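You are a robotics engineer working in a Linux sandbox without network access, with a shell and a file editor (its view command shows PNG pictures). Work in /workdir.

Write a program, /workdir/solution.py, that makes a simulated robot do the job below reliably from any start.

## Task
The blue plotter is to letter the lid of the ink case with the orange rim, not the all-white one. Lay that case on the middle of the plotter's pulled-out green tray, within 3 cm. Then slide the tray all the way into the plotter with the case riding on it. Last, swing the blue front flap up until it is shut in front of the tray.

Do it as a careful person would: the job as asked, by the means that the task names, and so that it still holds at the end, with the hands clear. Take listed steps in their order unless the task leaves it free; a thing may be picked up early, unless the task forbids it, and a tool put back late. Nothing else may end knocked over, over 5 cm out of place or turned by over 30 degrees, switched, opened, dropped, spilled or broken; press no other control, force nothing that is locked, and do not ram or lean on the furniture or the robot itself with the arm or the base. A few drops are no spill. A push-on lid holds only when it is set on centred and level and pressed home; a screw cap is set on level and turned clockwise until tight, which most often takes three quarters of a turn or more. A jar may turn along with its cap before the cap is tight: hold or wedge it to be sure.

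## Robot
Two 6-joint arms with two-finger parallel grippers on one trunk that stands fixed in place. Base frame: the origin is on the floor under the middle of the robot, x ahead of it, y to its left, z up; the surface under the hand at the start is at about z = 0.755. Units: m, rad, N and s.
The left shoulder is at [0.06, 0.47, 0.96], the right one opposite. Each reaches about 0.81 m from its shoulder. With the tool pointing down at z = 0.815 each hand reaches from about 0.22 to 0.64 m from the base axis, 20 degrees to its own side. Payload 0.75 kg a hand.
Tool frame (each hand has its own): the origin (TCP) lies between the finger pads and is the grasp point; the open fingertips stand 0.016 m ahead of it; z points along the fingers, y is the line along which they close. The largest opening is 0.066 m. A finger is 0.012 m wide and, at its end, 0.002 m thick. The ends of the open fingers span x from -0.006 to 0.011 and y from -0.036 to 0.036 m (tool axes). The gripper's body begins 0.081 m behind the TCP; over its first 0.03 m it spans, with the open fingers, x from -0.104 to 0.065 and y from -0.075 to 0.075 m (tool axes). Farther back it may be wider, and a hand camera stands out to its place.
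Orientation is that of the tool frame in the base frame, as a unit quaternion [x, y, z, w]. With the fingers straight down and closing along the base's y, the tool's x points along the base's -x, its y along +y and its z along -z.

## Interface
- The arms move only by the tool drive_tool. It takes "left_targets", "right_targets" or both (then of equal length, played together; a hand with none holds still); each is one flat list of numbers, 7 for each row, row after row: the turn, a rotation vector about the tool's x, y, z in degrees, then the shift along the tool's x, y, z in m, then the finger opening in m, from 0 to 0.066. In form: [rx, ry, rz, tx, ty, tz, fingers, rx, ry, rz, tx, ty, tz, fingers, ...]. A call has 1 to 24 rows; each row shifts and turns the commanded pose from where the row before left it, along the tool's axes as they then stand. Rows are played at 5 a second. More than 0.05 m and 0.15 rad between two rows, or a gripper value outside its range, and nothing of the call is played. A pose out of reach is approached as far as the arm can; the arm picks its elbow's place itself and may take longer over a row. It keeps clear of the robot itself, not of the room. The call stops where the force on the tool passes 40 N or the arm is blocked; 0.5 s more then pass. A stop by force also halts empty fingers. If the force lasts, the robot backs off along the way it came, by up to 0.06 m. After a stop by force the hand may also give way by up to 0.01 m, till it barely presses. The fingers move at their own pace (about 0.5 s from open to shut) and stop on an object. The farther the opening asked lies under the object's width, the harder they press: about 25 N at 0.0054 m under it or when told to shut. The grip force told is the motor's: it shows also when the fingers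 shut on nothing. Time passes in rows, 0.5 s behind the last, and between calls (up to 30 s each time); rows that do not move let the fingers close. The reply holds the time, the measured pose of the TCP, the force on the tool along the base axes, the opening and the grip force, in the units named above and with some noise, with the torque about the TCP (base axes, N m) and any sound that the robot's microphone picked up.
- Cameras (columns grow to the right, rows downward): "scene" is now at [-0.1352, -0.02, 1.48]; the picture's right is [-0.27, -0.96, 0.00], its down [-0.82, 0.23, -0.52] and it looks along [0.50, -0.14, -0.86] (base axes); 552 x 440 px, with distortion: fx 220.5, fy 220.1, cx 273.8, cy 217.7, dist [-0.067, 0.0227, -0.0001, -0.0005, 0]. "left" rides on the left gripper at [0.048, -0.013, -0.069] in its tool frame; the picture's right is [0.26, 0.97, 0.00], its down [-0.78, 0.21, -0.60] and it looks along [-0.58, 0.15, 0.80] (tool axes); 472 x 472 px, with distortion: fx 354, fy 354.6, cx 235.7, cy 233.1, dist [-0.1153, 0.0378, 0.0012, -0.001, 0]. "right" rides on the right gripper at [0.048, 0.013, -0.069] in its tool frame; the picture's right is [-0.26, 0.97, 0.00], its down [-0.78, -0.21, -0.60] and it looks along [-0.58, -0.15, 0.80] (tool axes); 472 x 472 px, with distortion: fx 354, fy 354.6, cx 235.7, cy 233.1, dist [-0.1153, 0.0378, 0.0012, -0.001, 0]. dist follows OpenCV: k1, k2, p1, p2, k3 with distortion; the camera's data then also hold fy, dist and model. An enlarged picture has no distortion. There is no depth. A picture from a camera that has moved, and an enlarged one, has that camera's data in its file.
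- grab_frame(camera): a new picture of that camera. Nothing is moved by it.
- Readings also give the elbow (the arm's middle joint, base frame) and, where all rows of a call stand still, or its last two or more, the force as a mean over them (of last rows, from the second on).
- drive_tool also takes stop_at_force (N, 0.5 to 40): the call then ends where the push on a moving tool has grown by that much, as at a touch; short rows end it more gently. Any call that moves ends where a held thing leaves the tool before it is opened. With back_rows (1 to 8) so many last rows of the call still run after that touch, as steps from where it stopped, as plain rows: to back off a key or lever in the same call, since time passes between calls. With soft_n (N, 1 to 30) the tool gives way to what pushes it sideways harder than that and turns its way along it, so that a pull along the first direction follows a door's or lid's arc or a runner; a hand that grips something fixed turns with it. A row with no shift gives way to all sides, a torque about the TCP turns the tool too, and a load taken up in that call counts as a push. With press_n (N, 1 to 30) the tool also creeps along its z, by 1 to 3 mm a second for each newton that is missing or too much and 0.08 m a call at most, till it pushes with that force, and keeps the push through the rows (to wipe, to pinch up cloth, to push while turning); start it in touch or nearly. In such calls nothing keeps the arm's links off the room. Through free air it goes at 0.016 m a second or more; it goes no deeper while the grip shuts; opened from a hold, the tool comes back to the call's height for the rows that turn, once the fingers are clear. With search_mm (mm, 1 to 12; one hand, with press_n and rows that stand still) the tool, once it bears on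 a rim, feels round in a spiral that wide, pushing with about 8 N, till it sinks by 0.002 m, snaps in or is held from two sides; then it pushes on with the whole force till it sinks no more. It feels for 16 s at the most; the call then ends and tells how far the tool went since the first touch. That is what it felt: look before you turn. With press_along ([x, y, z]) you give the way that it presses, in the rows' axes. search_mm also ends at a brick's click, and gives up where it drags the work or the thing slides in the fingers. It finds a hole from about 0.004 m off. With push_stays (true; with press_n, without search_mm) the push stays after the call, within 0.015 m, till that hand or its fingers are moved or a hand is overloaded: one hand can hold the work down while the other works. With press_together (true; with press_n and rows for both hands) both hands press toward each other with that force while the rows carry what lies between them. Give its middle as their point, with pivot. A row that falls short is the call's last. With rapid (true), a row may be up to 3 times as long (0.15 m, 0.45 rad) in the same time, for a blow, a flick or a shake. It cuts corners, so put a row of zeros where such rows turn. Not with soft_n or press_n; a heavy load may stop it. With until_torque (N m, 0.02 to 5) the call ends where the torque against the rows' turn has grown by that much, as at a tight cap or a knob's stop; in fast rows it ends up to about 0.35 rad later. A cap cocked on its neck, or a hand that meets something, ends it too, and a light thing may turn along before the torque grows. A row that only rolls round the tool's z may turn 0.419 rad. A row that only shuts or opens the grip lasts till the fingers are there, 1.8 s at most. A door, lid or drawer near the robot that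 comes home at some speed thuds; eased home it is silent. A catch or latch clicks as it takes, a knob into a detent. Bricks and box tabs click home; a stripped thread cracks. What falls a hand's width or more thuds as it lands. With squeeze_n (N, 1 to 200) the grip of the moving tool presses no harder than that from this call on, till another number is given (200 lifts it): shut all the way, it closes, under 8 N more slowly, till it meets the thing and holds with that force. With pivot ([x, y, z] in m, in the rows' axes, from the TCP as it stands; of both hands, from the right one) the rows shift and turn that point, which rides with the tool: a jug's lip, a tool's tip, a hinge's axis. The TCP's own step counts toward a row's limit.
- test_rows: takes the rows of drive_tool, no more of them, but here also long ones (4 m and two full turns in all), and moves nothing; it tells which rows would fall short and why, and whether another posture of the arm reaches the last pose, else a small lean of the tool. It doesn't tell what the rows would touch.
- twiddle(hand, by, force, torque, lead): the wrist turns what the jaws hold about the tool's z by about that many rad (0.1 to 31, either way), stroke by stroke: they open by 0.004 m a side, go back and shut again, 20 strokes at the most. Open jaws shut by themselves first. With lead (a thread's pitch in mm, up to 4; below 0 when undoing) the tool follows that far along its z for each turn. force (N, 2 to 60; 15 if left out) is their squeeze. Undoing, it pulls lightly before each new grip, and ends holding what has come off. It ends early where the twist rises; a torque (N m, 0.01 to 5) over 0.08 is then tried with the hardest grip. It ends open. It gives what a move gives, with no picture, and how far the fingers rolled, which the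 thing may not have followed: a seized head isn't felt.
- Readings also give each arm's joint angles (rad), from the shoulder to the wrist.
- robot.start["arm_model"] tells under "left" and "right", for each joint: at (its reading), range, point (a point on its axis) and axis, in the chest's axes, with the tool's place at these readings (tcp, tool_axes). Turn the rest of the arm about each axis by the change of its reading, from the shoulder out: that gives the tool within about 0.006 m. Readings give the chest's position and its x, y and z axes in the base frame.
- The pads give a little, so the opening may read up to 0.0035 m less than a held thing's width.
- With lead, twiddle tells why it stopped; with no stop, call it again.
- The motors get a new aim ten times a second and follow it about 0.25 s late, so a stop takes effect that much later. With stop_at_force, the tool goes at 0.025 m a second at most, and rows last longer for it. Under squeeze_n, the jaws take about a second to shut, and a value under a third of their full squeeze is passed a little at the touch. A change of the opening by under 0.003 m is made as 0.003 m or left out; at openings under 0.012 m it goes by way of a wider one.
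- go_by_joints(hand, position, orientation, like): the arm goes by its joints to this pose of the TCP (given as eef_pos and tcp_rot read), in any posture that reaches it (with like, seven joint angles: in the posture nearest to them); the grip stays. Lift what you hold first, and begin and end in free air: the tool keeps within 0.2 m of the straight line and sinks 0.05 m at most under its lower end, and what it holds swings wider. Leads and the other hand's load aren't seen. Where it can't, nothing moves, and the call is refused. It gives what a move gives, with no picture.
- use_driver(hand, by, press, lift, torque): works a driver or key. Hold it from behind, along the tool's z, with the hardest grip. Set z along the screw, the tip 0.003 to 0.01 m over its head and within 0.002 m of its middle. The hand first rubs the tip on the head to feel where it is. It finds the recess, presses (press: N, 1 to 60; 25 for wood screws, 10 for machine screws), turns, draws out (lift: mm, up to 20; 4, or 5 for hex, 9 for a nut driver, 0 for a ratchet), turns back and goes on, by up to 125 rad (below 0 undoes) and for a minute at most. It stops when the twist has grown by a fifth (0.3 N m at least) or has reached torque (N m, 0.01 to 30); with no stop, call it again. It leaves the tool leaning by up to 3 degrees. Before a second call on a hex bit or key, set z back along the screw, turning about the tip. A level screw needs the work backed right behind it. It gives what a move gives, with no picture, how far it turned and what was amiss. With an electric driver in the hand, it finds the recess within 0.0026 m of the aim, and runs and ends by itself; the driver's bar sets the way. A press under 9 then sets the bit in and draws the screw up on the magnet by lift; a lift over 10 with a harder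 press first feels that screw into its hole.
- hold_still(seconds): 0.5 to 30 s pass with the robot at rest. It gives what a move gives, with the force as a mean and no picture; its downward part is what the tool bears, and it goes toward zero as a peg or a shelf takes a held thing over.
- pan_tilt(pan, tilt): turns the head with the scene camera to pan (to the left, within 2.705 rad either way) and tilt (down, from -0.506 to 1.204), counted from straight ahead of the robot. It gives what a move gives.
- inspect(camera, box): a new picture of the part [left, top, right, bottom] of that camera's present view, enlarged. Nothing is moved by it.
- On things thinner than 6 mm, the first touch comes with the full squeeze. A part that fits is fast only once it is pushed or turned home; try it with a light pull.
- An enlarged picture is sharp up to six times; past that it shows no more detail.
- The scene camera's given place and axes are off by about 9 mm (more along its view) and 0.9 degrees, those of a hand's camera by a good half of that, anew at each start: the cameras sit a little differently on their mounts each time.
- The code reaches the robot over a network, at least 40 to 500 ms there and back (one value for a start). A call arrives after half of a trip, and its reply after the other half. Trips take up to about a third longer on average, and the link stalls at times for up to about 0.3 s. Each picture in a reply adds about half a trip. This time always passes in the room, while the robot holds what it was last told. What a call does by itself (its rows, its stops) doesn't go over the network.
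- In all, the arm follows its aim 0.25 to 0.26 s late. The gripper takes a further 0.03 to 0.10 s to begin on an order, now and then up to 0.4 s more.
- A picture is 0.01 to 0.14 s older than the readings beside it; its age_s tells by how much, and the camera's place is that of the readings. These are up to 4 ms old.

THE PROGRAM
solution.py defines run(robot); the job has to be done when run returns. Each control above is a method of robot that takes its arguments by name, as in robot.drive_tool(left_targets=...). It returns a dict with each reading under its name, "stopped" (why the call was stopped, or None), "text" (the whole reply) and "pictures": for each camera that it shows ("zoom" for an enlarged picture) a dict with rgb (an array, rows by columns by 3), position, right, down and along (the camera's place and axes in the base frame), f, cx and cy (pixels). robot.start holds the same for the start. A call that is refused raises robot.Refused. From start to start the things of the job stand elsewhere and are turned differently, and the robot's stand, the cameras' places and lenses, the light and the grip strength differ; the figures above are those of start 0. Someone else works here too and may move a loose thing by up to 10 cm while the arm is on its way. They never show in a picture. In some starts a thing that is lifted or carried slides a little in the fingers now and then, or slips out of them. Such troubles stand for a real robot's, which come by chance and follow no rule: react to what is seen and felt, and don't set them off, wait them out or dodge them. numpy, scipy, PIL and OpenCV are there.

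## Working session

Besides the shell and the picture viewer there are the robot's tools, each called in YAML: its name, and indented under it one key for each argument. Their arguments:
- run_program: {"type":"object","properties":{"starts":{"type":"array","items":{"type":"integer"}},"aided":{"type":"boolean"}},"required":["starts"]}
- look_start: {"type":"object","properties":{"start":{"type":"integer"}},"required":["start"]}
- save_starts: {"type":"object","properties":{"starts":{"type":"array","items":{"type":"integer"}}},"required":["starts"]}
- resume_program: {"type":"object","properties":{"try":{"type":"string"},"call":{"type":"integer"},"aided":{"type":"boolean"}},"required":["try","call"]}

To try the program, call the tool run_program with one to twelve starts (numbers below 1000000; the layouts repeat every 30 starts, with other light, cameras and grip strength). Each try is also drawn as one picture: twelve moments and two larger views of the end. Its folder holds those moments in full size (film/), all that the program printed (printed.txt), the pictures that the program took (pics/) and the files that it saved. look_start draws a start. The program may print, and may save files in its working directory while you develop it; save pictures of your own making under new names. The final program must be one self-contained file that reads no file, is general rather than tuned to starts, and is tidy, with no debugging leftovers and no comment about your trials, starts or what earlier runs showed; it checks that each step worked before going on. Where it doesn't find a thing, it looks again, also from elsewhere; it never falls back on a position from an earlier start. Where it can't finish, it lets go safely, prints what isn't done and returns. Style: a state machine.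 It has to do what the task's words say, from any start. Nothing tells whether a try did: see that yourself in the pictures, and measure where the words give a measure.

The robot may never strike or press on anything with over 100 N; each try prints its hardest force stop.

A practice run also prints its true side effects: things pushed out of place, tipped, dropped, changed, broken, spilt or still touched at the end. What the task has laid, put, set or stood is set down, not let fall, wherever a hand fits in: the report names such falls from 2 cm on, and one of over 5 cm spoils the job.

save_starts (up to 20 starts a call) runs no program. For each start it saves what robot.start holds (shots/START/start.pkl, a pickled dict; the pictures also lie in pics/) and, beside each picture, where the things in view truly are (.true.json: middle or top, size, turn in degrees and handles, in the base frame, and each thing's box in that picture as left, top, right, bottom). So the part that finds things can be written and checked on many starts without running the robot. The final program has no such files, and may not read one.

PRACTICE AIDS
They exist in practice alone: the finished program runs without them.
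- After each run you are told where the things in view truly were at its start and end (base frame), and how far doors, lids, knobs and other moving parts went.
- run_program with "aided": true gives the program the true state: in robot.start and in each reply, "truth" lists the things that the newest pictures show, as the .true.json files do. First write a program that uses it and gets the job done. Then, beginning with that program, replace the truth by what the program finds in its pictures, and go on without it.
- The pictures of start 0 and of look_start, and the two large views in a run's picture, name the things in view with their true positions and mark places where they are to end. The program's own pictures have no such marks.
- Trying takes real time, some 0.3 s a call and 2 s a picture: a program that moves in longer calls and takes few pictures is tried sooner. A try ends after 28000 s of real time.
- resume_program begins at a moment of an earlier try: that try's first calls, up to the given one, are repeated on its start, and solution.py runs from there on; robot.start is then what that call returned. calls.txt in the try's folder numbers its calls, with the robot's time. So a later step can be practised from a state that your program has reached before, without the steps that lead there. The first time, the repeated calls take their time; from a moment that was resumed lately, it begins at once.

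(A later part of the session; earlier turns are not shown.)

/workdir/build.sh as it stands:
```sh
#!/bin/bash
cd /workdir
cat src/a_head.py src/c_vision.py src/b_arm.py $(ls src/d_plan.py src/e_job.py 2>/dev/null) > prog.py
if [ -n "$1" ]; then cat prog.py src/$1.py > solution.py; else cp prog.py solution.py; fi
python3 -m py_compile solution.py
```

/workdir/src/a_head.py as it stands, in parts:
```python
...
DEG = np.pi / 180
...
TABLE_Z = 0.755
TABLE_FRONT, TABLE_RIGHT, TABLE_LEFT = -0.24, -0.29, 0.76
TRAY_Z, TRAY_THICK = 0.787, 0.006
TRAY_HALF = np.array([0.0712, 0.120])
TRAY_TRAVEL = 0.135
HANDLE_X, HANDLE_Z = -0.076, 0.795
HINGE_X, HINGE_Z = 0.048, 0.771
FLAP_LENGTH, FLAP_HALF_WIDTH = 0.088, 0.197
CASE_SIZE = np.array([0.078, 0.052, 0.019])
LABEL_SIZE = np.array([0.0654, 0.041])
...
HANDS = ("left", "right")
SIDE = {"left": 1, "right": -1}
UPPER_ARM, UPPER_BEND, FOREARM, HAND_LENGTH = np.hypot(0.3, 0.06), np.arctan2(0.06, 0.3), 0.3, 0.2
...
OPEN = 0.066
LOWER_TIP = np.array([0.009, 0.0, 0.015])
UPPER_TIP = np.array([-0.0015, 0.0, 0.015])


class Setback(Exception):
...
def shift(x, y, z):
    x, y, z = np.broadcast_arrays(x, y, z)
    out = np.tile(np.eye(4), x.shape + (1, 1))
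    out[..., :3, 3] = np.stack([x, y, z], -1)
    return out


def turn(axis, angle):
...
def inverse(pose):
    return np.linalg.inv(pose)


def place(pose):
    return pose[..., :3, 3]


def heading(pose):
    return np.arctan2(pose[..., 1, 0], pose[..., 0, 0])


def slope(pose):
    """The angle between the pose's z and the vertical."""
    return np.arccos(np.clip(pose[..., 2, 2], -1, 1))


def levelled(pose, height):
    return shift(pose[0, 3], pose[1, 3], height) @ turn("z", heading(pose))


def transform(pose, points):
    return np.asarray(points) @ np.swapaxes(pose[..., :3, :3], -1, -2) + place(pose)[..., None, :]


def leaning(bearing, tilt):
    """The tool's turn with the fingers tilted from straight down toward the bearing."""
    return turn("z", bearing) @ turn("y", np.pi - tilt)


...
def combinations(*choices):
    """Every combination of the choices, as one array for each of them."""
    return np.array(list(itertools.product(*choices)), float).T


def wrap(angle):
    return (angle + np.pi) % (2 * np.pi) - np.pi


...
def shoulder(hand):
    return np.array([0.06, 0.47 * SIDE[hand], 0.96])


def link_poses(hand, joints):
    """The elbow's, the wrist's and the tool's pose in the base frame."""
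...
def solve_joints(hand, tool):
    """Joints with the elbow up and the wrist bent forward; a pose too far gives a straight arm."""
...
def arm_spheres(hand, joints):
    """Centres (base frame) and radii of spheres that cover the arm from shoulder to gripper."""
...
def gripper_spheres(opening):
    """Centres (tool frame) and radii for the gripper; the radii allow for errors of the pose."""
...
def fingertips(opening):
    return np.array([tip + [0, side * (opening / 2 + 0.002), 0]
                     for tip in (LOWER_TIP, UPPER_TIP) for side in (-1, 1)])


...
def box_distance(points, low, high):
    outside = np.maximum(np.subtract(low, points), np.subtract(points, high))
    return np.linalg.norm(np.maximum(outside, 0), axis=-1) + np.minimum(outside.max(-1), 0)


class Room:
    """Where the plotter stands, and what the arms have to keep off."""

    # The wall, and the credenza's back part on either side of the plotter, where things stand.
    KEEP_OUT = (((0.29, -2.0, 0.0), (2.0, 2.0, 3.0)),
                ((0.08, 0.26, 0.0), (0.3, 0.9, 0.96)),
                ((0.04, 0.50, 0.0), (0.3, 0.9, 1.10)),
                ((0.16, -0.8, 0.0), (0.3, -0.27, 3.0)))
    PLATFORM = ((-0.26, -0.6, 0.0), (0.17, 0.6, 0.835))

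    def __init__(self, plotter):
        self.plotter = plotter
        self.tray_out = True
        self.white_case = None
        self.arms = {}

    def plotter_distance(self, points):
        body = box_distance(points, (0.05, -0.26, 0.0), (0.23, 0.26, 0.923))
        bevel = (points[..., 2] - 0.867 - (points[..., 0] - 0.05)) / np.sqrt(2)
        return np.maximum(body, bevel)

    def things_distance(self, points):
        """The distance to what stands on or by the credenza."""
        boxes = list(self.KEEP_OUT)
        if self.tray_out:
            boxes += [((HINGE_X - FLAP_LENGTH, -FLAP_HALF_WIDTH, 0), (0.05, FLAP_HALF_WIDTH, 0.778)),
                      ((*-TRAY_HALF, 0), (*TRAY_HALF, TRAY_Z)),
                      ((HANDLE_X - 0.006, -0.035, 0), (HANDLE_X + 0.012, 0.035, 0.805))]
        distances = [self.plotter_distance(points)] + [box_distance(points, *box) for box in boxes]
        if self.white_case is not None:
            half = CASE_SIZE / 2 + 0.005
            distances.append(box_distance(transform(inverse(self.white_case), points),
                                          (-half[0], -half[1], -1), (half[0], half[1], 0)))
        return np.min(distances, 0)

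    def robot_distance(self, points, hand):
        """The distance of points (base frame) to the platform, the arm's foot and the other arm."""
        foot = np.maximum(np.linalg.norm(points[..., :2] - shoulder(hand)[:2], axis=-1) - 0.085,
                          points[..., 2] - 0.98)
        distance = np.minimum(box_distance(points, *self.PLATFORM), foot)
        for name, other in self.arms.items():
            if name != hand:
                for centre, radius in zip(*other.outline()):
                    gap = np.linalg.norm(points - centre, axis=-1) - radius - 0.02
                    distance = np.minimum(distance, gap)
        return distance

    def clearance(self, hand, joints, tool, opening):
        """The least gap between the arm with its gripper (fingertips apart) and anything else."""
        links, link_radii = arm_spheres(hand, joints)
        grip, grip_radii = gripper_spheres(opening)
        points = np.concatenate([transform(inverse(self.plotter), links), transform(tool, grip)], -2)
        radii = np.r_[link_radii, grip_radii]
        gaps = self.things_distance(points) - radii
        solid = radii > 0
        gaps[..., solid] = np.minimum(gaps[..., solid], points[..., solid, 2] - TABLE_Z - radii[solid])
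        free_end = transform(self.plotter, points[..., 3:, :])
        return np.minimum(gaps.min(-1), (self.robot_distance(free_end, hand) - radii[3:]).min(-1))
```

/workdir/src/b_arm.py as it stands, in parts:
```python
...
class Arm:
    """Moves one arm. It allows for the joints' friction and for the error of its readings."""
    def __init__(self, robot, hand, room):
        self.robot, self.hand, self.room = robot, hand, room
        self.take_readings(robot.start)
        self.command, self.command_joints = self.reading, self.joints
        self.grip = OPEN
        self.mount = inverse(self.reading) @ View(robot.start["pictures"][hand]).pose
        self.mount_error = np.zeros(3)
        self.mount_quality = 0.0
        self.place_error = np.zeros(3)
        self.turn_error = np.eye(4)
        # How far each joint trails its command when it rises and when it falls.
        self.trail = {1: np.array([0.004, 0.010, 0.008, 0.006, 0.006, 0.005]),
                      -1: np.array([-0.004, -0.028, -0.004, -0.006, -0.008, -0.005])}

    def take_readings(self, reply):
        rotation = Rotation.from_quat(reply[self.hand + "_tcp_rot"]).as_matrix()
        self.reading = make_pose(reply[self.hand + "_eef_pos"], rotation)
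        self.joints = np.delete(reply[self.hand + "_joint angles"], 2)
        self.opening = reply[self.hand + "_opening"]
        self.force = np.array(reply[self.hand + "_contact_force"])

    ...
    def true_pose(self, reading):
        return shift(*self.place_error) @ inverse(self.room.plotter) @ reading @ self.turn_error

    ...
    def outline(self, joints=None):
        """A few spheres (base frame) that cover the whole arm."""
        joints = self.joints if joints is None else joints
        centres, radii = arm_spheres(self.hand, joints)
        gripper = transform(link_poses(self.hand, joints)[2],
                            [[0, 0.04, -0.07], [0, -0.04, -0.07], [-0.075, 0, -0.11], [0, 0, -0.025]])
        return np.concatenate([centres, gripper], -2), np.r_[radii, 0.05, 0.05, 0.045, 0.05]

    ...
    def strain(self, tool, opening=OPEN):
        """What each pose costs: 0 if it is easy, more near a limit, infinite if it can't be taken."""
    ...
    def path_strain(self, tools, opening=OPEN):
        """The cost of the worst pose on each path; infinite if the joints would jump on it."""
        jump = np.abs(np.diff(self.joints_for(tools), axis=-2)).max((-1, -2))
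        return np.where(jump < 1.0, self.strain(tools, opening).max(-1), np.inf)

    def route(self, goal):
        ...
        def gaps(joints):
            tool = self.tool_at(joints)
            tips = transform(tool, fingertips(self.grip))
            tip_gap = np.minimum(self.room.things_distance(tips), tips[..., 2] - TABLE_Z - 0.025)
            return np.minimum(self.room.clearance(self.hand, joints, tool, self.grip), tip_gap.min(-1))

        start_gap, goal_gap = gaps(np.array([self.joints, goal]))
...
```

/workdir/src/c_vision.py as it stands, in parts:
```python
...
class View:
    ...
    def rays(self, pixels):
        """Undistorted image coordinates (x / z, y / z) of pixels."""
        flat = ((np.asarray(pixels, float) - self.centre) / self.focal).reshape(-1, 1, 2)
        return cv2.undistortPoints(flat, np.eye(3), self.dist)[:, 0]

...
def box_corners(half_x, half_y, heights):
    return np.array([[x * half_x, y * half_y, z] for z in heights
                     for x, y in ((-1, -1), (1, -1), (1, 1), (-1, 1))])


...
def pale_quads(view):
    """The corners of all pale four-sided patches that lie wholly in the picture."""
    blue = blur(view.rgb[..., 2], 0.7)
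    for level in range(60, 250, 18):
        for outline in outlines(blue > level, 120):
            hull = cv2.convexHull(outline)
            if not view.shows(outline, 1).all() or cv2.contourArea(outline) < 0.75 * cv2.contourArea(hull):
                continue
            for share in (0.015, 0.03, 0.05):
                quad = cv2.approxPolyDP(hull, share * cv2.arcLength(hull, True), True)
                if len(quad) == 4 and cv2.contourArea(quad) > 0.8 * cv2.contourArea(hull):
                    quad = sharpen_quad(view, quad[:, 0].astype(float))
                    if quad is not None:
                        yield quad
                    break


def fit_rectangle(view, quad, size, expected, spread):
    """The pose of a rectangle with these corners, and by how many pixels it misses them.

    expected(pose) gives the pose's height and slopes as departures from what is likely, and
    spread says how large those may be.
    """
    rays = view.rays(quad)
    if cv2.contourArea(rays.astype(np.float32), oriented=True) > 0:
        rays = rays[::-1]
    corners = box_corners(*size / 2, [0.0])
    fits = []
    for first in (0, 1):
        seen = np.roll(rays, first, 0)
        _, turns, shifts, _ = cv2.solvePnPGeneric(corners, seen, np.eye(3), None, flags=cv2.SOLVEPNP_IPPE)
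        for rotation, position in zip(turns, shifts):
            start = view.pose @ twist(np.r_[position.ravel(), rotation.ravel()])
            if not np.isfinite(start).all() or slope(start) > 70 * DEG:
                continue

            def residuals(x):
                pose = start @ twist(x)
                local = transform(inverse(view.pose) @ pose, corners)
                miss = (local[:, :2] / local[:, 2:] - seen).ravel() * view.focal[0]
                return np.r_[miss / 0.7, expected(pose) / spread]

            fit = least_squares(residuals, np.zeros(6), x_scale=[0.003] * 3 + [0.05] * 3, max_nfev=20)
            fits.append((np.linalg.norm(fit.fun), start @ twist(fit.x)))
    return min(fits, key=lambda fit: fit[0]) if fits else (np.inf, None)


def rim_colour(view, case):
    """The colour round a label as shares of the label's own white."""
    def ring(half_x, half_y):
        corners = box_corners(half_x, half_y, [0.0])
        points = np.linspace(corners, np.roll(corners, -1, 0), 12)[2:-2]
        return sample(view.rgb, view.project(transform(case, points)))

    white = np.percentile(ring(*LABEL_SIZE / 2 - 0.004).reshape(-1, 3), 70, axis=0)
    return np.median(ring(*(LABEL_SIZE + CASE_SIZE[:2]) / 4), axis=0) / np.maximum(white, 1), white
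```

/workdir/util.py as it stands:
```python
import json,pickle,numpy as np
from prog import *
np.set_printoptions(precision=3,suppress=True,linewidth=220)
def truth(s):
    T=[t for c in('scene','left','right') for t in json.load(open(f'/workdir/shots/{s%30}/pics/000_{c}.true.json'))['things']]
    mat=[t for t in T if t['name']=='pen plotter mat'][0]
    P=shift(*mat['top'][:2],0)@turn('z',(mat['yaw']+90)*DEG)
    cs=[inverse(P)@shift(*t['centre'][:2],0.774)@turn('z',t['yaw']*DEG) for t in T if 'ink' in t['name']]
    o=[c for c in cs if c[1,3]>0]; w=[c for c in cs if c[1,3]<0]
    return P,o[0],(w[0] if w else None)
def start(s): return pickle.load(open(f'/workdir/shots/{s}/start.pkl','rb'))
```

View /workdir/v/m.png

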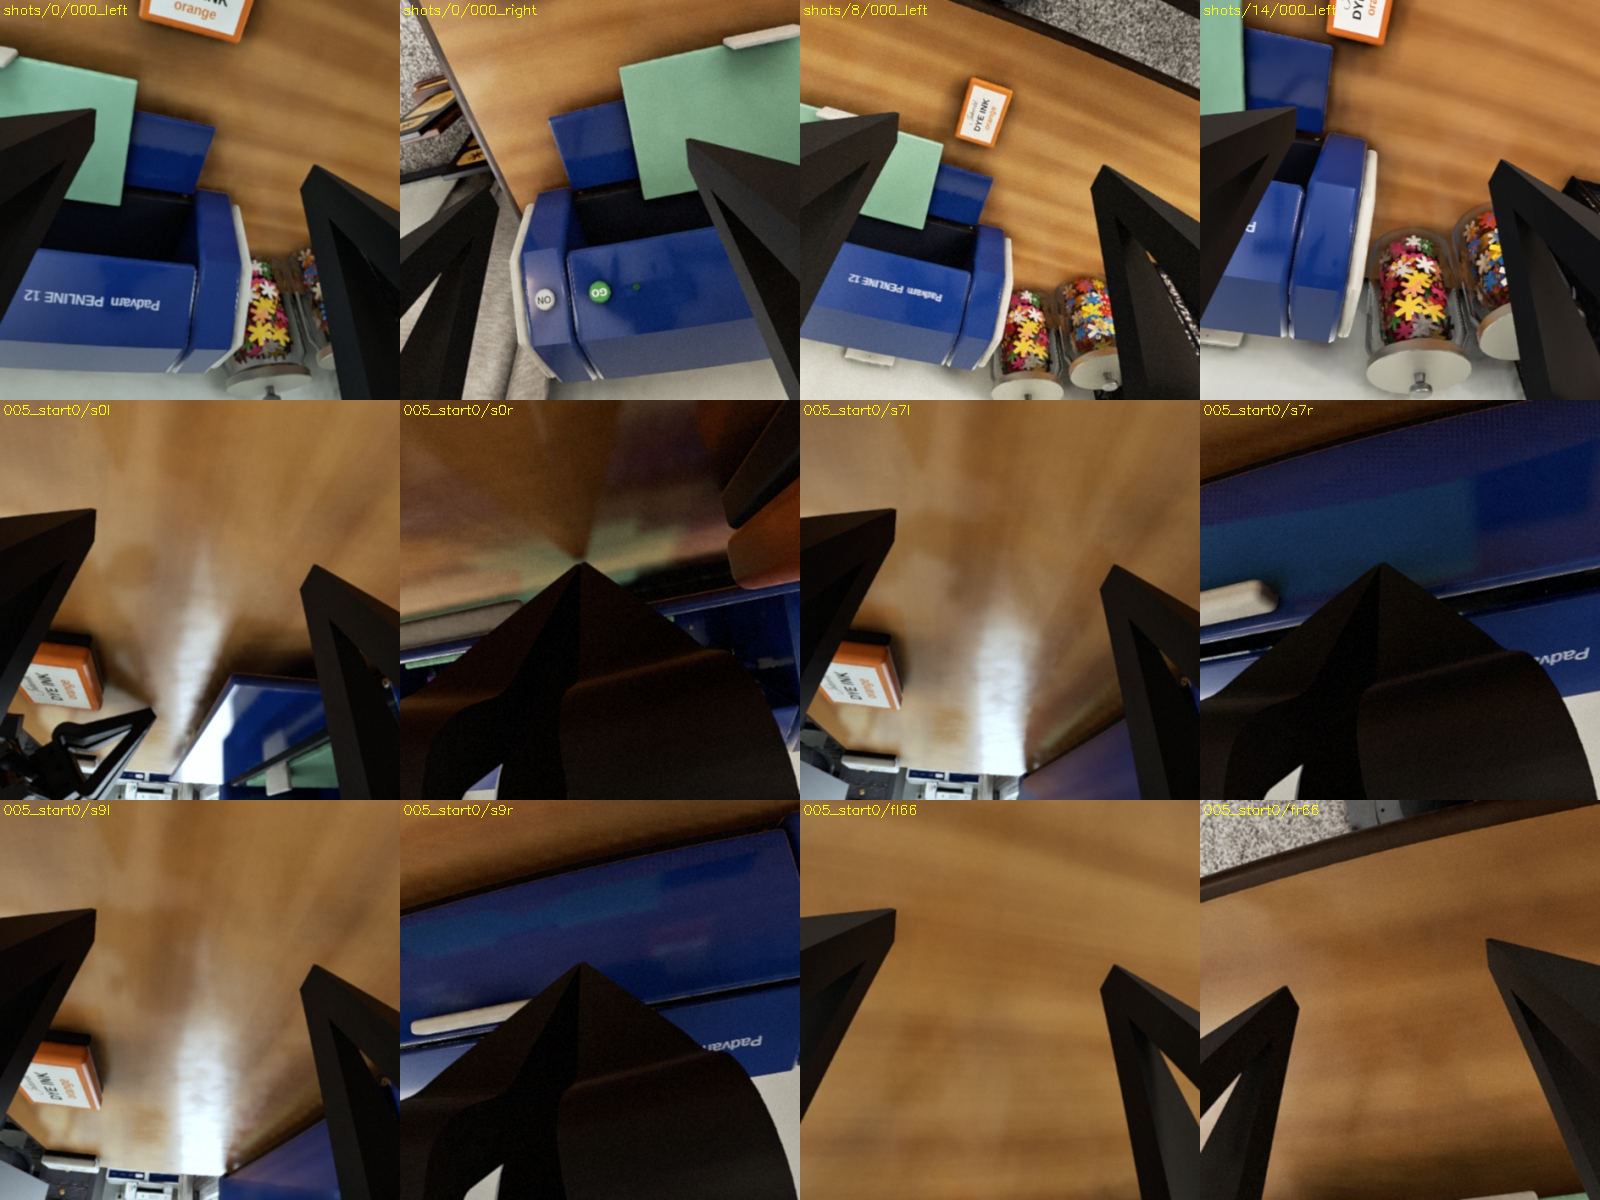

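```bash
cd /workdir && python3 - <<'EOF'
import re
p='src/a_head.py'; s=open(p).read()
old=s[s.index('    def robot_distance(self, points, hand):'):]
new='''    def robot_distance(self, points, hand):
        """The distance of points (base frame) to the robot's platform and the arm's foot."""
        foot = np.maximum(np.linalg.norm(points[..., :2] - shoulder(hand)[:2], axis=-1) - 0.085,
                          points[..., 2] - 0.98)
        return np.minimum(box_distance(points, *self.PLATFORM), foot)

    def clearance(self, hand, joints, tool, opening):
        """The least gap between the arm with its gripper (fingertips apart) and anything fixed."""
        links, link_radii = arm_spheres(hand, joints)
        grip, grip_radii = gripper_spheres(opening)
        points = np.concatenate([transform(inverse(self.plotter), links), transform(tool, grip)], -2)
        radii = np.r_[link_radii, grip_radii]
        gaps = self.things_distance(points) - radii
        solid = radii > 0
        gaps[..., solid] = np.minimum(gaps[..., solid], points[..., solid, 2] - TABLE_Z - radii[solid])
        free_end = transform(self.plotter, points[..., 3:, :])
        return np.minimum(gaps.min(-1), (self.robot_distance(free_end, hand) - radii[3:]).min(-1))

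    def top_under(self, points, reach):
        """The height of the highest low thing within reach of each point, seen from above."""
        top = np.full(points.shape[:-1], TABLE_Z)
        for frame, low, high in self.low_things():
            near = box_distance(transform(inverse(frame), points)[..., :2], low[:2], high[:2]) < reach
            top = np.where(near, np.maximum(top, high[2]), top)
        return top
'''
s=s.replace(old,new)
old=s[s.index('    def things_distance(self, points):'):s.index('    def robot_distance')]
new='''    def low_things(self):
        """Boxes, each with its frame, for the open flap, the tray, its handle and the white case."""
        boxes = [(np.eye(4), *box) for box in self.PULLED_OUT] if self.tray_out else []
        if self.white_case is not None:
            half_x, half_y = CASE_SIZE[:2] / 2 + 0.005
            boxes.append((levelled(self.white_case, 0), (-half_x, -half_y, 0),
                          (half_x, half_y, TABLE_Z + CASE_SIZE[2])))
        return boxes

    def things_distance(self, points):
        """The distance to what stands on or by the credenza."""
        distances = [self.plotter_distance(points)] + [box_distance(points, *box) for box in self.KEEP_OUT]
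        distances += [box_distance(transform(inverse(frame), points), low, high)
                      for frame, low, high in self.low_things()]
        return np.min(distances, 0)

'''
s=s.replace(old,new)
s=s.replace('''    PLATFORM = ((-0.26''','''    PULLED_OUT = (((HINGE_X - FLAP_LENGTH, -FLAP_HALF_WIDTH, 0), (0.05, FLAP_HALF_WIDTH, 0.777)),
                  ((*-TRAY_HALF, 0), (*TRAY_HALF, TRAY_Z)),
                  ((HANDLE_X - 0.004, -0.033, 0), (HANDLE_X + 0.012, 0.033, 0.804)))
    PLATFORM = ((-0.26''')
s=s.replace("        self.arms = {}\n","")
s=s.replace("UPPER_TIP = np.array([-0.0015, 0.0, 0.015])\n","UPPER_TIP = np.array([-0.0015, 0.0, 0.015])\nPINCH = np.array([0.003, 0.0, 0.007])\n")
open(p,'w').write(s)

p='src/b_arm.py'; s=open(p).read()
s=s.replace('''        self.take_readings(robot.start)
''','''        self.other = None
        self.surveyed = False
        self.take_readings(robot.start)
''')
s=s.replace('''            return np.minimum(self.room.clearance(self.hand, joints, tool, self.grip), tip_gap.min(-1))
''','''            (own, own_radii), (other, other_radii) = self.outline(joints), self.other.outline()
            apart = np.linalg.norm(own[:, :, None] - other, axis=-1) - own_radii[:, None] - other_radii
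            return np.min([self.room.clearance(self.hand, joints, tool, self.grip), tip_gap.min(-1),
                           apart.min((1, 2)) - 0.02], 0)
''')
open(p,'w').write(s)
EOF
cat >> src/c_vision.py <<'EOF'


def find_orange_case(view, lid_height, spread):
    """The pose of the case whose pale label has an orange rim; None if it is not seen.

    lid_height(pose) tells how high a lid is likely to lie at that place, and spread how far
    its height and its slope may depart from that.
    """
    found = []
    for quad in pale_quads(view):
        miss, case = fit_rectangle(view, quad, LABEL_SIZE, lid_height, spread)
        if miss < 6:
            red, green, blue = rim_colour(view, case)
            if red > 0.4 and green < 0.62 * red and blue < 0.42 * red:
                found.append((miss, case))
    return min(found, key=lambda fit: fit[0])[1] if found else None


def find_white_case(view):
    """The pose of an all-white lid on the credenza; None if it is not seen."""
    found = []
    for quad in pale_quads(view):
        miss, case = fit_rectangle(view, quad, CASE_SIZE[:2], lambda pose: TABLE_Z + CASE_SIZE[2],
                                   (0.01, 0.05))
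        if miss < 12:
            red, _, blue = rim_colour(view, case)
            if blue > 0.7 * red > 0.45:
                found.append((miss, case))
    return min(found, key=lambda fit: fit[0])[1] if found else None
EOF
python3 - <<'EOF'
p='/workdir/src/c_vision.py'; s=open(p).read()
old=s[s.index('def fit_rectangle('):s.index('    rays = view.rays(quad)\n')]
s=s.replace(old,'''def fit_rectangle(view, quad, size, height, spread):
    """How badly a nearly level rectangle fits these corners, and its pose."""
''')
s=s.replace("return np.r_[miss / 0.7, expected(pose) / spread]","return np.r_[miss / 0.7, (pose[2, 3] - level) / spread[0], pose[2, :2] / spread[1]]")
s=s.replace('''                continue

            def residuals(x):
                pose = start''','''                continue
            level = height(start)

            def residuals(x):
                pose = start''')
s=s.replace("axis=0) / np.maximum(white, 1), white\n","axis=0) / np.maximum(white, 1)\n")
open(p,'w').write(s)
EOF
cat > src/d_plan.py <<'EOF'


# ---------------------------------------------------------------- planning

Transfer = namedtuple("Transfer", "cost arm grasp hold goal")
Stance = namedtuple("Stance", "arm push_lean flap_lean flap_y")

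# From the grasp: where the hand looks from afar, where it looks from near, and the grasp itself.
APPROACH = np.array([shift(0.025, 0, -0.085), shift(0, 0, -0.03), np.eye(4)])
TILTS = np.arange(-5, 41, 7.5) * DEG


def resting_joints(arm, eye):
    """Joints that keep the arm off the work and out of the sight from the eye (base frame)."""
    room, hand = arm.room, arm.hand
    bearing, radius, height = combinations(np.arange(-90, 136, 15) * DEG * SIDE[hand],
                                           (0.18, 0.3, 0.42), (1.0, 1.1))
    readings = (shift(*shoulder(hand)[:2], 0) @ turn("z", bearing) @ shift(radius, 0, height)
                @ leaning(0, 0))
    joints = solve_joints(hand, readings)
    tools = arm.true_pose(readings)
    known = ((box_distance(place(readings)[:, :2], *np.array(room.PLATFORM)[:, :2]) < 0.17)
             | (box_distance(place(tools)[:, :2], (TABLE_FRONT, TABLE_RIGHT), (0, TABLE_LEFT)) < 0.1))
    roomy = room.clearance(hand, joints, tools, OPEN) > 0.02

    tray = combinations((-0.07, 0, 0.05), (-0.12, -0.04, 0.04, 0.12), [TRAY_Z]).T
    table = combinations((-0.2, -0.1), (-0.2, 0.1, 0.17, 0.24, 0.31), [TABLE_Z]).T
    sights = transform(room.plotter, np.vstack([tray, table])) - eye
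    sights /= np.linalg.norm(sights, axis=1)[:, None]
    centres, radii = arm.outline(joints)
    off_sight = np.linalg.norm(np.cross((centres - eye)[:, :, None], sights), axis=-1) - radii[:, None]
    hiding = np.clip(1 - off_sight.min(1) / 0.04, 0, 1).mean(1)
    to_other = np.linalg.norm(centres - shoulder(arm.other.hand), axis=-1).min(1)
    cost = (6 * hiding + 2 * radius + 8 * np.maximum(0.85 - to_other, 0)
            + 0.1 * np.abs(joints - arm.joints)[:, 0])
    return joints[np.where(known & roomy, cost, np.inf).argmin()]


def viewpoints(arms, target, count):
    """Up to count (arm, tool) pairs, each from another side, whose hand camera sees the target."""
    bearing, tilt = combinations(np.arange(-75, 76, 15) * DEG, np.array([-10, 0, 10, 20]) * DEG)
    options = []
    for rank, arm in enumerate(arms):
        aim = transform(arm.camera, [[0, -0.035, 0.3]])[0]
        tools = shift(*target) @ leaning(bearing, tilt) @ shift(*-aim)
        costs = arm.strain(tools) + 0.2 * bearing ** 2 + 2 * tilt ** 2 + 0.8 * rank
        options += [option for option in zip(costs, bearing, tools, [arm] * len(tools))
                    if np.isfinite(option[0])]
    chosen = []
    for _, side, tool, arm in sorted(options, key=lambda option: option[0]):
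        if all(abs(side - taken) > 25 * DEG for taken, _, _ in chosen):
            chosen.append((side, arm, tool))
    return [(arm, tool) for _, arm, tool in chosen[:count]]


def holding(yaw, tilt, roll=0.0):
    """The tool's pose in the frame of a case that it takes across its width."""
    hold = turn("z", yaw) @ turn("x", roll) @ leaning(0, tilt) @ shift(*-PINCH)
    lowest = transform(hold, fingertips(OPEN))[..., 2].min(-1)
    return shift(0, 0, 0.003 - CASE_SIZE[2] - lowest) @ hold


def approach_strain(arm, grasps):
    return arm.path_strain(grasps[..., None, :, :] @ APPROACH)


def carrying_path(room, start, goal, spin):
    """Poses of the case from above start to above goal: low, but clear of all on the way."""
    distance = np.linalg.norm(place(goal - start)[:2])
    shares = np.linspace(0, 1, int(max(distance / 0.015, abs(spin) / 0.07)) + 2)
    points = place(start) + shares[:, None] * place(goal - start)
    needed = room.top_under(points, 0.055) + 0.014 + CASE_SIZE[2]
    needed[0] = max(needed[0], start[2, 3])
    heights = (needed - 0.7 * distance * np.abs(shares - shares[:, None])).max(1)
    return shift(points[:, 0], points[:, 1], heights) @ turn("z", heading(start) + spin * shares)


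def best_carry(arm, start, goal, hold):
    """The cost and the tool's poses of a carry, turning the case the better way round."""
    spin = wrap(heading(goal) - heading(start))
    paths = [carrying_path(arm.room, start, goal, angle) @ hold
             for angle in (spin, spin - np.copysign(2 * np.pi, spin)) if abs(angle) < 1.4 * np.pi]
    return min(((arm.path_strain(path, CASE_SIZE[1]), path) for path in paths), key=lambda way: way[0])


def best_transfer(arm, case, goals, goal_costs):
    """The easiest way for this arm to take the case to one of the goals; None if there is none."""
    flip, level, roll, skew = combinations((0, np.pi), range(len(TILTS)), np.arange(-12, 13, 4) * DEG,
                                           np.array([-8, 0, 8]) * DEG)
    level = level.astype(int)
    grasps = holding(flip + skew, TILTS[level], roll)
    taking = (approach_strain(arm, case @ grasps) + (roll / 0.14) ** 2 + 0.5 * (skew / 0.14) ** 2
              + (TILTS[level] - 0.3) ** 2)
    putting = approach_strain(arm, goals[:, None] @ holding(0, TILTS)) + goal_costs[:, None]
    spin = wrap(heading(goals)[:, None] - heading(case) - flip)
    costs = taking + putting[:, level] + 0.1 * np.abs(spin)
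    best, tried = None, set()
    for index in np.argsort(costs, axis=None)[:2000]:
        i, j = np.unravel_index(index, costs.shape)
        if not np.isfinite(costs[i, j]) or len(tried) > 60 or (best and costs[i, j] >= best.cost):
            break
        if (i, flip[j], level[j]) not in tried:
            tried.add((i, flip[j], level[j]))
            hold, goal = holding(flip[j], TILTS[level[j]]), goals[i] @ turn("z", -flip[j])
            lifted = case @ grasps[j] @ inverse(hold)
            cost = costs[i, j] + 0.3 * best_carry(arm, drawn_in(arm, lifted), goal, hold)[0]
            if np.isfinite(cost) and (best is None or cost < best.cost):
                best = Transfer(cost, arm, grasps[j], hold, goal)
    return best


def drawn_in(arm, case):
    """The pose of a tilted case drawn toward the arm's shoulder, so that it can be held level."""
    toward = transform(inverse(arm.room.plotter), [shoulder(arm.hand)])[0] - place(case)
    way = toward[:2] / np.linalg.norm(toward[:2])
    return shift(*way * HAND_LENGTH * np.sin(slope(case)), 0) @ levelled(case, case[2, 3])


def plan_transfer(arms, case):
    """How the case gets onto the tray: at once, or first to a place that the other arm reaches."""
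    yaws = np.arange(0, 360, 15) * DEG
    x, yaw = combinations((0.0, -0.006), yaws)
    on_tray = shift(x, 0, TRAY_Z + CASE_SIZE[2]) @ turn("z", yaw)
    tray_costs = 30 * np.abs(x)
    plans = [best_transfer(arm, case, on_tray, tray_costs + 0.3 * rank) for rank, arm in enumerate(arms)]
    if min([plan.cost for plan in plans if plan], default=np.inf) > 3:
        x, y, yaw = combinations((-0.185, -0.15), np.arange(-0.1, 0.26, 0.035), yaws)
        on_table = shift(x, y, TABLE_Z + CASE_SIZE[2]) @ turn("z", yaw)
        free = arms[0].room.top_under(place(on_table), 0.06) == TABLE_Z
        onward = np.inf
        for arm in arms:
            putting = approach_strain(arm, on_tray[:, None] @ holding(0, TILTS)).min(0)
            taking = approach_strain(arm, on_table[:, None] @ holding(0, TILTS))
            either_end = (taking + putting).min(1).reshape(-1, 2, len(yaws) // 2).min(1, keepdims=True)
            onward = np.minimum(onward, either_end.repeat(2, 1).ravel())
        usable = free & np.isfinite(onward)
        if usable.any():
            plans += [best_transfer(arm, case, on_table[usable], onward[usable] + 3) for arm in arms]
    return min(filter(None, plans), key=lambda plan: plan.cost, default=None)


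def tip_at(lean, x, y, z):
    """The tool's pose with the leading corner of its shut fingertips at this place."""
    return shift(x, y, z) @ lean @ shift(*-UPPER_TIP)


def on_flap(lean, y, radius, rise):
    """The tool's pose with its tip at radius from the flap's hinge, by rise above the level."""
    return tip_at(lean, HINGE_X - radius * np.cos(rise), y, HINGE_Z + radius * np.sin(rise))


def plan_stance(arms):
    """The arm that pushes the tray and lifts the flap, and how it leans its hand for each."""
    bearings = np.arange(-50, 51, 5) * DEG
    stances = []
    for rank, arm in enumerate(arms):
        bearing, tilt = combinations(bearings, np.array([35, 42, 50]) * DEG)
        push_leans = leaning(bearing, tilt)
        stations = HANDLE_X + np.linspace(-0.05, TRAY_TRAVEL + 0.015, 9)
        pushing = (arm.path_strain(tip_at(push_leans[:, None], stations, 0, HANDLE_Z), 0.0)
                   + bearing ** 2 + 2 * (tilt - 50 * DEG) ** 2)
        bearing, tilt, y = combinations(bearings, np.array([44, 49]) * DEG,
                                        (-0.14, -0.11, -0.08, 0.08, 0.11, 0.14))
        flap_leans = leaning(bearing, tilt)
        arc = on_flap(flap_leans[:, None], y[:, None], np.array([0.125, 0.08, 0.08, 0.075, 0.07]),
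                      np.array([-3, -5, 30, 60, 100]) * DEG)
        lifting = (arm.path_strain(arc, 0.0) + 1.5 * bearing ** 2 + 40 * (tilt - 49 * DEG) ** 2
                   + np.abs(y))
        i, j = pushing.argmin(), lifting.argmin()
        stances.append((pushing[i] + lifting[j] + 0.5 * rank,
                        Stance(arm, push_leans[i], flap_leans[j], y[j])))
    cost, stance = min(stances, key=lambda option: option[0])
    return stance if np.isfinite(cost) else None
EOF
./build.sh
cat > t4.py <<'EOF'
from util import *
import time,sys
class Fake:
    def __init__(s,st): s.start=st
def setup(s):
    P,o,w=truth(s); st=start(s); room=Room(P); room.white_case=w
    arms=[Arm(Fake(st),h,room) for h in HANDS]; arms[0].other,arms[1].other=arms[1],arms[0]
    return P,o,w,st,room,arms
if __name__=='__main__':
  for s in (map(int,sys.argv[1:]) if len(sys.argv)>1 else range(30)):
    P,o,w,st,room,arms=setup(s)
    t=time.time(); pl=plan_transfer(arms,o); t=time.time()-t
    def d(pl):
        if pl is None: return 'NONE'
        g=pl.grasp; z=g[:3,2]
        return '%s c%.2f tilt%.0f roll%.0f goal(%.3f %.3f %.0f)'%(pl.arm.hand,pl.cost,np.degrees(np.arcsin(-pl.hold[2,0])),np.degrees(np.arcsin(g[2,1])),*pl.goal[:2,3],np.degrees(heading(pl.goal@pl.hold@turn('y',np.pi))))
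    out=d(pl)
    if pl and pl.goal[2,3]<0.79: 
        pl=plan_transfer(arms,pl.goal); out+=' -> '+d(pl)
    room.tray_out=False
    sn=plan_stance([pl.arm,pl.arm.other] if pl else arms); room.tray_out=True
    ds='NONE' if sn is None else '%s push b%.0f t%.0f flap b%.0f t%.0f y%.2f'%(sn.arm.hand,np.degrees(np.arctan2(sn.push_lean[1,2],sn.push_lean[0,2])),180-np.degrees(slope(sn.push_lean)),np.degrees(np.arctan2(sn.flap_lean[1,2],sn.flap_lean[0,2])),180-np.degrees(slope(sn.flap_lean)),sn.flap_y)
    eye=np.array(st['pictures']['scene']['position'])
    rj=[place(link_poses(a.hand,resting_joints(a,eye))[2]) for a in arms]
    print(s,'%.1fs'%t,out,'|',ds,'|',np.round(rj,2).tolist(),[len(viewpoints([a],(0,0,TRAY_Z),3)) for a in arms])
EOF
python3 t4.py
```

```text
0 0.2s right c0.47 tilt25 roll0 goal(0.000 0.000 30) | NONE | [[0.22, 0.38, 1.1], [0.22, -0.38, 1.1]] [3, 3]
1 0.1s left c0.57 tilt33 roll0 goal(0.000 0.000 -30) | NONE | [[0.22, 0.38, 1.1], [0.22, -0.38, 1.1]] [3, 3]
2 0.1s left c0.05 tilt18 roll0 goal(0.000 0.000 -15) | NONE | [[0.47, 0.58, 1.1], [0.22, -0.38, 1.1]] [3, 0]
3 0.1s right c0.46 tilt25 roll0 goal(0.000 0.000 30) | NONE | [[0.22, 0.38, 1.1], [0.23, -0.52, 1.1]] [0, 3]
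4 0.1s left c0.37 tilt33 roll0 goal(0.000 0.000 0) | NONE | [[0.23, 0.42, 1.0], [0.22, -0.38, 1.1]] [3, 3]
5 0.7s left c3.14 tilt18 roll0 goal(-0.185 -0.065 -15) -> right c0.66 tilt25 roll0 goal(0.000 0.000 30) | NONE | [[0.22, 0.56, 1.0], [0.22, -0.38, 1.1]] [2, 2]
6 0.7s left c3.16 tilt25 roll0 goal(-0.185 -0.065 -15) -> right c0.66 tilt25 roll0 goal(0.000 0.000 30) | NONE | [[0.22, 0.56, 1.0], [0.22, -0.38, 1.1]] [2, 2]
7 0.1s left c0.17 tilt25 roll0 goal(0.000 0.000 -30) | NONE | [[0.22, 0.38, 1.1], [0.22, -0.38, 1.1]] [3, 3]
8 0.1s right c0.97 tilt25 roll4 goal(0.000 0.000 0) | NONE | [[0.22, 0.38, 1.1], [0.22, -0.38, 1.1]] [3, 3]
9 0.6s left c3.13 tilt18 roll0 goal(-0.185 -0.065 -15) -> right c0.66 tilt25 roll0 goal(0.000 0.000 30) | NONE | [[0.22, 0.38, 1.1], [0.22, -0.38, 1.1]] [2, 2]
10 0.1s right c0.46 tilt18 roll0 goal(0.000 0.000 15) | NONE | [[0.22, 0.38, 1.1], [0.23, -0.52, 1.1]] [0, 3]
11 0.7s left c5.32 tilt25 roll-8 goal(-0.185 -0.065 30) -> right c0.43 tilt25 roll0 goal(0.000 0.000 30) | NONE | [[0.22, 0.38, 1.1], [0.22, -0.38, 1.1]] [2, 2]
12 0.1s left c0.61 tilt40 roll0 goal(0.000 0.000 -30) | NONE | [[0.22, 0.38, 1.1], [0.22, -0.38, 1.1]] [2, 3]
13 0.1s left c0.98 tilt-5 roll0 goal(-0.006 0.000 180) | NONE | [[0.22, 0.56, 1.1], [0.22, -0.38, 1.1]] [3, 0]
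14 0.1s left c0.22 tilt18 roll0 goal(0.000 0.000 -15) | NONE | [[0.22, 0.38, 1.1], [0.22, -0.38, 1.1]] [3, 3]
15 0.1s left c0.13 tilt25 roll0 goal(0.000 0.000 -30) | NONE | [[0.22, 0.38, 1.1], [0.22, -0.38, 1.1]] [3, 3]
16 0.1s right c0.36 tilt18 roll0 goal(0.000 0.000 -15) | NONE | [[0.24, 0.47, 1.0], [0.24, -0.47, 1.1]] [0, 3]
17 0.1s left c0.16 tilt18 roll0 goal(0.000 0.000 -15) | NONE | [[0.23, 0.52, 1.1], [0.22, -0.38, 1.1]] [3, 0]
18 0.1s right c0.46 tilt18 roll0 goal(0.000 0.000 15) | NONE | [[0.22, 0.38, 1.1], [0.22, -0.38, 1.1]] [3, 3]
19 1.1s right c3.18 tilt25 roll-8 goal(0.000 0.000 30) | NONE | [[0.22, 0.38, 1.1], [0.24, -0.47, 1.1]] [0, 3]
20 0.6s left c3.34 tilt33 roll0 goal(-0.150 -0.100 0) -> right c0.48 tilt25 roll0 goal(0.000 0.000 30) | NONE | [[0.22, 0.56, 1.0], [0.22, -0.38, 1.1]] [2, 2]
21 0.1s left c0.14 tilt18 roll0 goal(0.000 0.000 0) | NONE | [[0.22, 0.38, 1.1], [0.22, -0.38, 1.1]] [3, 3]
22 0.1s left c0.62 tilt25 roll4 goal(0.000 0.000 -30) | NONE | [[0.22, 0.38, 1.1], [0.22, -0.38, 1.1]] [3, 3]
23 0.1s right c1.30 tilt33 roll0 goal(0.000 0.000 30) | NONE | [[0.22, 0.38, 1.1], [0.23, -0.42, 1.1]] [0, 3]
24 0.8s NONE | NONE | [[0.23, 0.52, 1.0], [0.23, -0.42, 1.0]] [0, 3]
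25 0.1s right c1.22 tilt40 roll0 goal(0.000 0.000 30) | NONE | [[0.22, 0.38, 1.1], [0.23, -0.42, 1.1]] [0, 3]
26 0.6s NONE | NONE | [[0.22, 0.56, 1.0], [0.22, -0.38, 1.1]] [2, 2]
27 0.1s right c0.62 tilt18 roll0 goal(0.000 0.000 -15) | NONE | [[0.22, 0.38, 1.1], [0.23, -0.42, 1.1]] [0, 3]
28 0.1s right c0.33 tilt18 roll0 goal(0.000 0.000 0) | NONE | [[0.22, 0.38, 1.1], [0.22, -0.56, 1.1]] [0, 3]
29 0.1s right c0.33 tilt18 roll0 goal(0.000 0.000 0) | NONE | [[0.22, 0.38, 1.1], [0.22, -0.56, 1.1]] [0, 3]
```

```bash
cd /workdir && python3 - <<'EOF'
p='src/a_head.py'; s=open(p).read()
s=s.replace('''        return np.maximum(body, bevel)
''','''        slot = box_distance(points, (-1.0, -0.19, 0.0), (0.12, 0.19, 0.865))
        return np.max([body, bevel, -slot], 0)
''')
open(p,'w').write(s)
p='src/d_plan.py'; s=open(p).read()
s=s.replace('''Transfer = namedtuple("Transfer", "cost arm grasp hold goal")
''','''# The tool's poses in the first two are given in the frame of the case.
Transfer = namedtuple("Transfer", "cost arm lookout grasp hold goal")
Drag = namedtuple("Drag", "cost arm lookout stroke")
''')
s=s.replace("best = Transfer(cost, arm, grasps[j], hold, goal)","best = Transfer(cost, arm, grasps[j] @ APPROACH[0], grasps[j], hold, goal)")
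s=s.replace('''def tip_at(lean''','''def plan_drag(arms, case):
    """How two fingertips draw the case over the table to where a hand can take it."""
    side, skew, tilt, length = combinations(np.arange(4) * np.pi / 2, np.array([-20, 0, 20]) * DEG,
                                            np.array([-15, 0, 15, 25, 33, 40, 46]) * DEG,
                                            np.arange(0.04, 0.161, 0.02))
    lean = leaning(skew, tilt)
    start = (np.where(np.abs(np.cos(side)) > 0.5, CASE_SIZE[0], CASE_SIZE[1]) / 2 + 0.01
             + 0.013 * np.tan(np.maximum(tilt + 10 * DEG, 0)) + DRAG_OPENING / 2 * np.abs(np.sin(skew)))
    strokes = np.stack([turn("z", side) @ shift(x, 0, z) @ lean @ shift(*-LOWER_TIP) for x, z in
                        ((start, 0.015), (start, -0.013), (start - 0.01 - length, -0.013),
                         (start - length, 0.02))], 1)
    lookouts = turn("z", side) @ lean @ shift(*-PINCH) @ APPROACH[0]
    way = case @ turn("z", side)[:, None] @ shift(-length[:, None] * np.linspace(0.3, 1, 5), 0, 0)
    ends = way[:, -1] @ turn("z", -side)
    corners = transform(way @ turn("z", -side)[:, None], box_corners(*CASE_SIZE[:2] / 2, [0.0]))
    free = ((arms[0].room.top_under(corners, 0.008) < case[2, 3] - CASE_SIZE[2] + 0.008)
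            & (corners[..., 0] > TABLE_FRONT + 0.005) & (corners[..., 0] < 0.04)).all((1, 2))
    grasps = ends[:, None] @ holding(*combinations((0, np.pi), TILTS[2:]))
    onward = np.min([approach_strain(arm, grasps).min(1) for arm in arms], 0)
    plans = []
    for arm in arms:
        costs = (arm.path_strain(case @ strokes, DRAG_OPENING) + arm.strain(case @ lookouts) + 2 * onward
                 + 4 * skew ** 2 + tilt ** 2 + 3 * length + 3.5)
        k = np.where(free, costs, np.inf).argmin()
        if free[k] and np.isfinite(costs[k]):
            plans.append(Drag(costs[k], arm, lookouts[k], strokes[k]))
    return min(plans, key=lambda plan: plan.cost, default=None)


def plan_next_move(arms, case):
    transfer = plan_transfer(arms, case)
    if transfer and transfer.cost < 3.5:
        return transfer
    return min(filter(None, (transfer, plan_drag(arms, case))), key=lambda plan: plan.cost, default=None)


def tip_at(lean''')
s=s.replace("TILTS = np.arange(-5, 41, 7.5) * DEG\n","TILTS = np.arange(-5, 41, 7.5) * DEG\nDRAG_OPENING = 0.03\n")
open(p,'w').write(s)
p='t4.py'; s=open(p).read()
s=s.replace("pl=plan_transfer(arms,o); t=","pl=plan_next_move(arms,o); t=")
s=s.replace("        g=pl.grasp;","        if isinstance(pl,Drag): return '%s DRAG c%.2f tilt%.0f len %.3f'%(pl.arm.hand,pl.cost,180-np.degrees(slope(pl.stroke[1])),np.linalg.norm(place(pl.stroke[2]-pl.stroke[1])))\n        g=pl.grasp;")
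s=s.replace("""    if pl and pl.goal[2,3]<0.79: 
        pl=plan_transfer(arms,pl.goal); out+=' -> '+d(pl)
""","""    for k in range(3):
        if pl is None: break
        if isinstance(pl,Drag):
            dv=place(pl.stroke[2]-pl.stroke[1]); o=o@shift(*(dv*(1-0.01/np.linalg.norm(dv))))
        elif pl.goal[2,3]<0.79: o=pl.goal
        else: break
        pl=plan_next_move(arms,o); out+=' -> '+d(pl)
""")
s=s.replace(""",'|',np.round(rj,2).tolist(),[len(viewpoints([a],(0,0,TRAY_Z),3)) for a in arms])""",")")
open(p,'w').write(s)
EOF
./build.sh; python3 t4.py
```

```text
0 0.1s right c0.47 tilt25 roll0 goal(0.000 0.000 30) | right push b0 t50 flap b0 t49 y-0.08
1 0.1s left c0.57 tilt33 roll0 goal(0.000 0.000 -30) | right push b10 t50 flap b-5 t49 y-0.08
2 0.1s left c0.05 tilt18 roll0 goal(0.000 0.000 -15) | left push b-15 t50 flap b0 t49 y0.11
3 0.1s right c0.46 tilt25 roll0 goal(0.000 0.000 30) | right push b15 t50 flap b0 t49 y-0.14
4 0.1s left c0.37 tilt33 roll0 goal(0.000 0.000 0) | left push b-10 t50 flap b0 t49 y0.08
5 0.6s left c3.14 tilt18 roll0 goal(-0.185 -0.065 -15) -> right c0.66 tilt25 roll0 goal(0.000 0.000 30) | right push b20 t50 flap b0 t49 y-0.11
6 0.7s left c3.16 tilt25 roll0 goal(-0.185 -0.065 -15) -> right c0.66 tilt25 roll0 goal(0.000 0.000 30) | right push b20 t50 flap b0 t49 y-0.11
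7 0.1s left c0.17 tilt25 roll0 goal(0.000 0.000 -30) | left push b-10 t50 flap b0 t49 y0.08
8 0.1s right c0.97 tilt25 roll4 goal(0.000 0.000 0) | right push b0 t50 flap b0 t49 y-0.08
9 0.7s left c3.13 tilt18 roll0 goal(-0.185 -0.065 -15) -> right c0.66 tilt25 roll0 goal(0.000 0.000 30) | right push b20 t50 flap b0 t49 y-0.11
10 0.1s right c0.46 tilt18 roll0 goal(0.000 0.000 15) | right push b0 t50 flap b0 t49 y0.08
11 1.3s left DRAG c5.20 tilt33 len 0.050 -> left c3.66 tilt18 roll-4 goal(-0.185 -0.065 30) -> right c0.43 tilt25 roll0 goal(0.000 0.000 30) | right push b20 t50 flap b0 t49 y-0.11
12 0.1s left c0.61 tilt40 roll0 goal(0.000 0.000 -30) | right push b10 t50 flap b0 t49 y-0.08
13 0.1s left c0.98 tilt-5 roll0 goal(-0.006 0.000 180) | left push b10 t50 flap b0 t49 y-0.08
14 0.1s left c0.22 tilt18 roll0 goal(0.000 0.000 -15) | left push b-10 t50 flap b0 t49 y0.08
15 0.1s left c0.13 tilt25 roll0 goal(0.000 0.000 -30) | right push b0 t35 flap b0 t49 y-0.08
16 0.1s right c0.36 tilt18 roll0 goal(0.000 0.000 -15) | right push b-10 t50 flap b0 t49 y0.08
17 0.1s left c0.16 tilt18 roll0 goal(0.000 0.000 -15) | left push b0 t50 flap b0 t49 y-0.08
18 0.1s right c0.46 tilt18 roll0 goal(0.000 0.000 15) | right push b0 t50 flap b0 t49 y-0.08
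19 1.0s right c3.18 tilt25 roll-8 goal(0.000 0.000 30) | right push b0 t50 flap b0 t49 y-0.08
20 0.6s left c3.34 tilt33 roll0 goal(-0.150 -0.100 0) -> right c0.48 tilt25 roll0 goal(0.000 0.000 30) | right push b20 t50 flap b0 t49 y-0.11
21 0.1s left c0.14 tilt18 roll0 goal(0.000 0.000 0) | left push b-5 t35 flap b0 t49 y0.08
22 0.1s left c0.62 tilt25 roll4 goal(0.000 0.000 -30) | right push b0 t35 flap b0 t49 y-0.08
23 0.1s right c1.30 tilt33 roll0 goal(0.000 0.000 30) | right push b10 t42 flap b0 t49 y-0.08
24 1.2s NONE | right push b0 t50 flap b0 t49 y-0.08
25 0.1s right c1.22 tilt40 roll0 goal(0.000 0.000 30) | right push b0 t50 flap b0 t49 y-0.08
26 0.8s left DRAG c6.38 tilt40 len 0.090 -> left c3.57 tilt25 roll0 goal(-0.185 -0.065 30) -> right c0.43 tilt25 roll0 goal(0.000 0.000 30) | right push b20 t50 flap b0 t49 y-0.11
27 0.1s right c0.62 tilt18 roll0 goal(0.000 0.000 -15) | right push b-10 t35 flap b0 t49 y0.11
28 0.1s right c0.33 tilt18 roll0 goal(0.000 0.000 0) | right push b-5 t50 flap b0 t49 y0.08
29 0.1s right c0.33 tilt18 roll0 goal(0.000 0.000 0) | right push b-5 t50 flap b0 t49 y0.08
```

```bash
cd /workdir && cat > t5.py <<'EOF'
from t4 import *
P,o,w,st,room,arms=setup(24)
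print(o, np.degrees(heading(o)))
import prog,inspect
src=inspect.getsource(plan_drag).replace("    plans = []\n","    plans = []\n    globals().update(locals())\n")
exec(src); plan_drag(arms,o)
arm=arms[1]
a=arm.path_strain(o@strokes,0.03); b=arm.strain(o@lookouts)
for k in np.where(np.isfinite(a))[0][::3]: print(np.degrees([side[k],skew[k],tilt[k]]),length[k],free[k],a[k],b[k],onward[k])
EOF
python3 t5.py
```

```text
[[-1.    -0.     0.    -0.12 ]
 [ 0.    -1.     0.     0.195]
 [ 0.     0.     1.     0.774]
 [ 0.     0.     0.     1.   ]] 180.0
[270.   0.  46.] 0.04 True 1.0232582502372773 0.9769897499999747 inf
```

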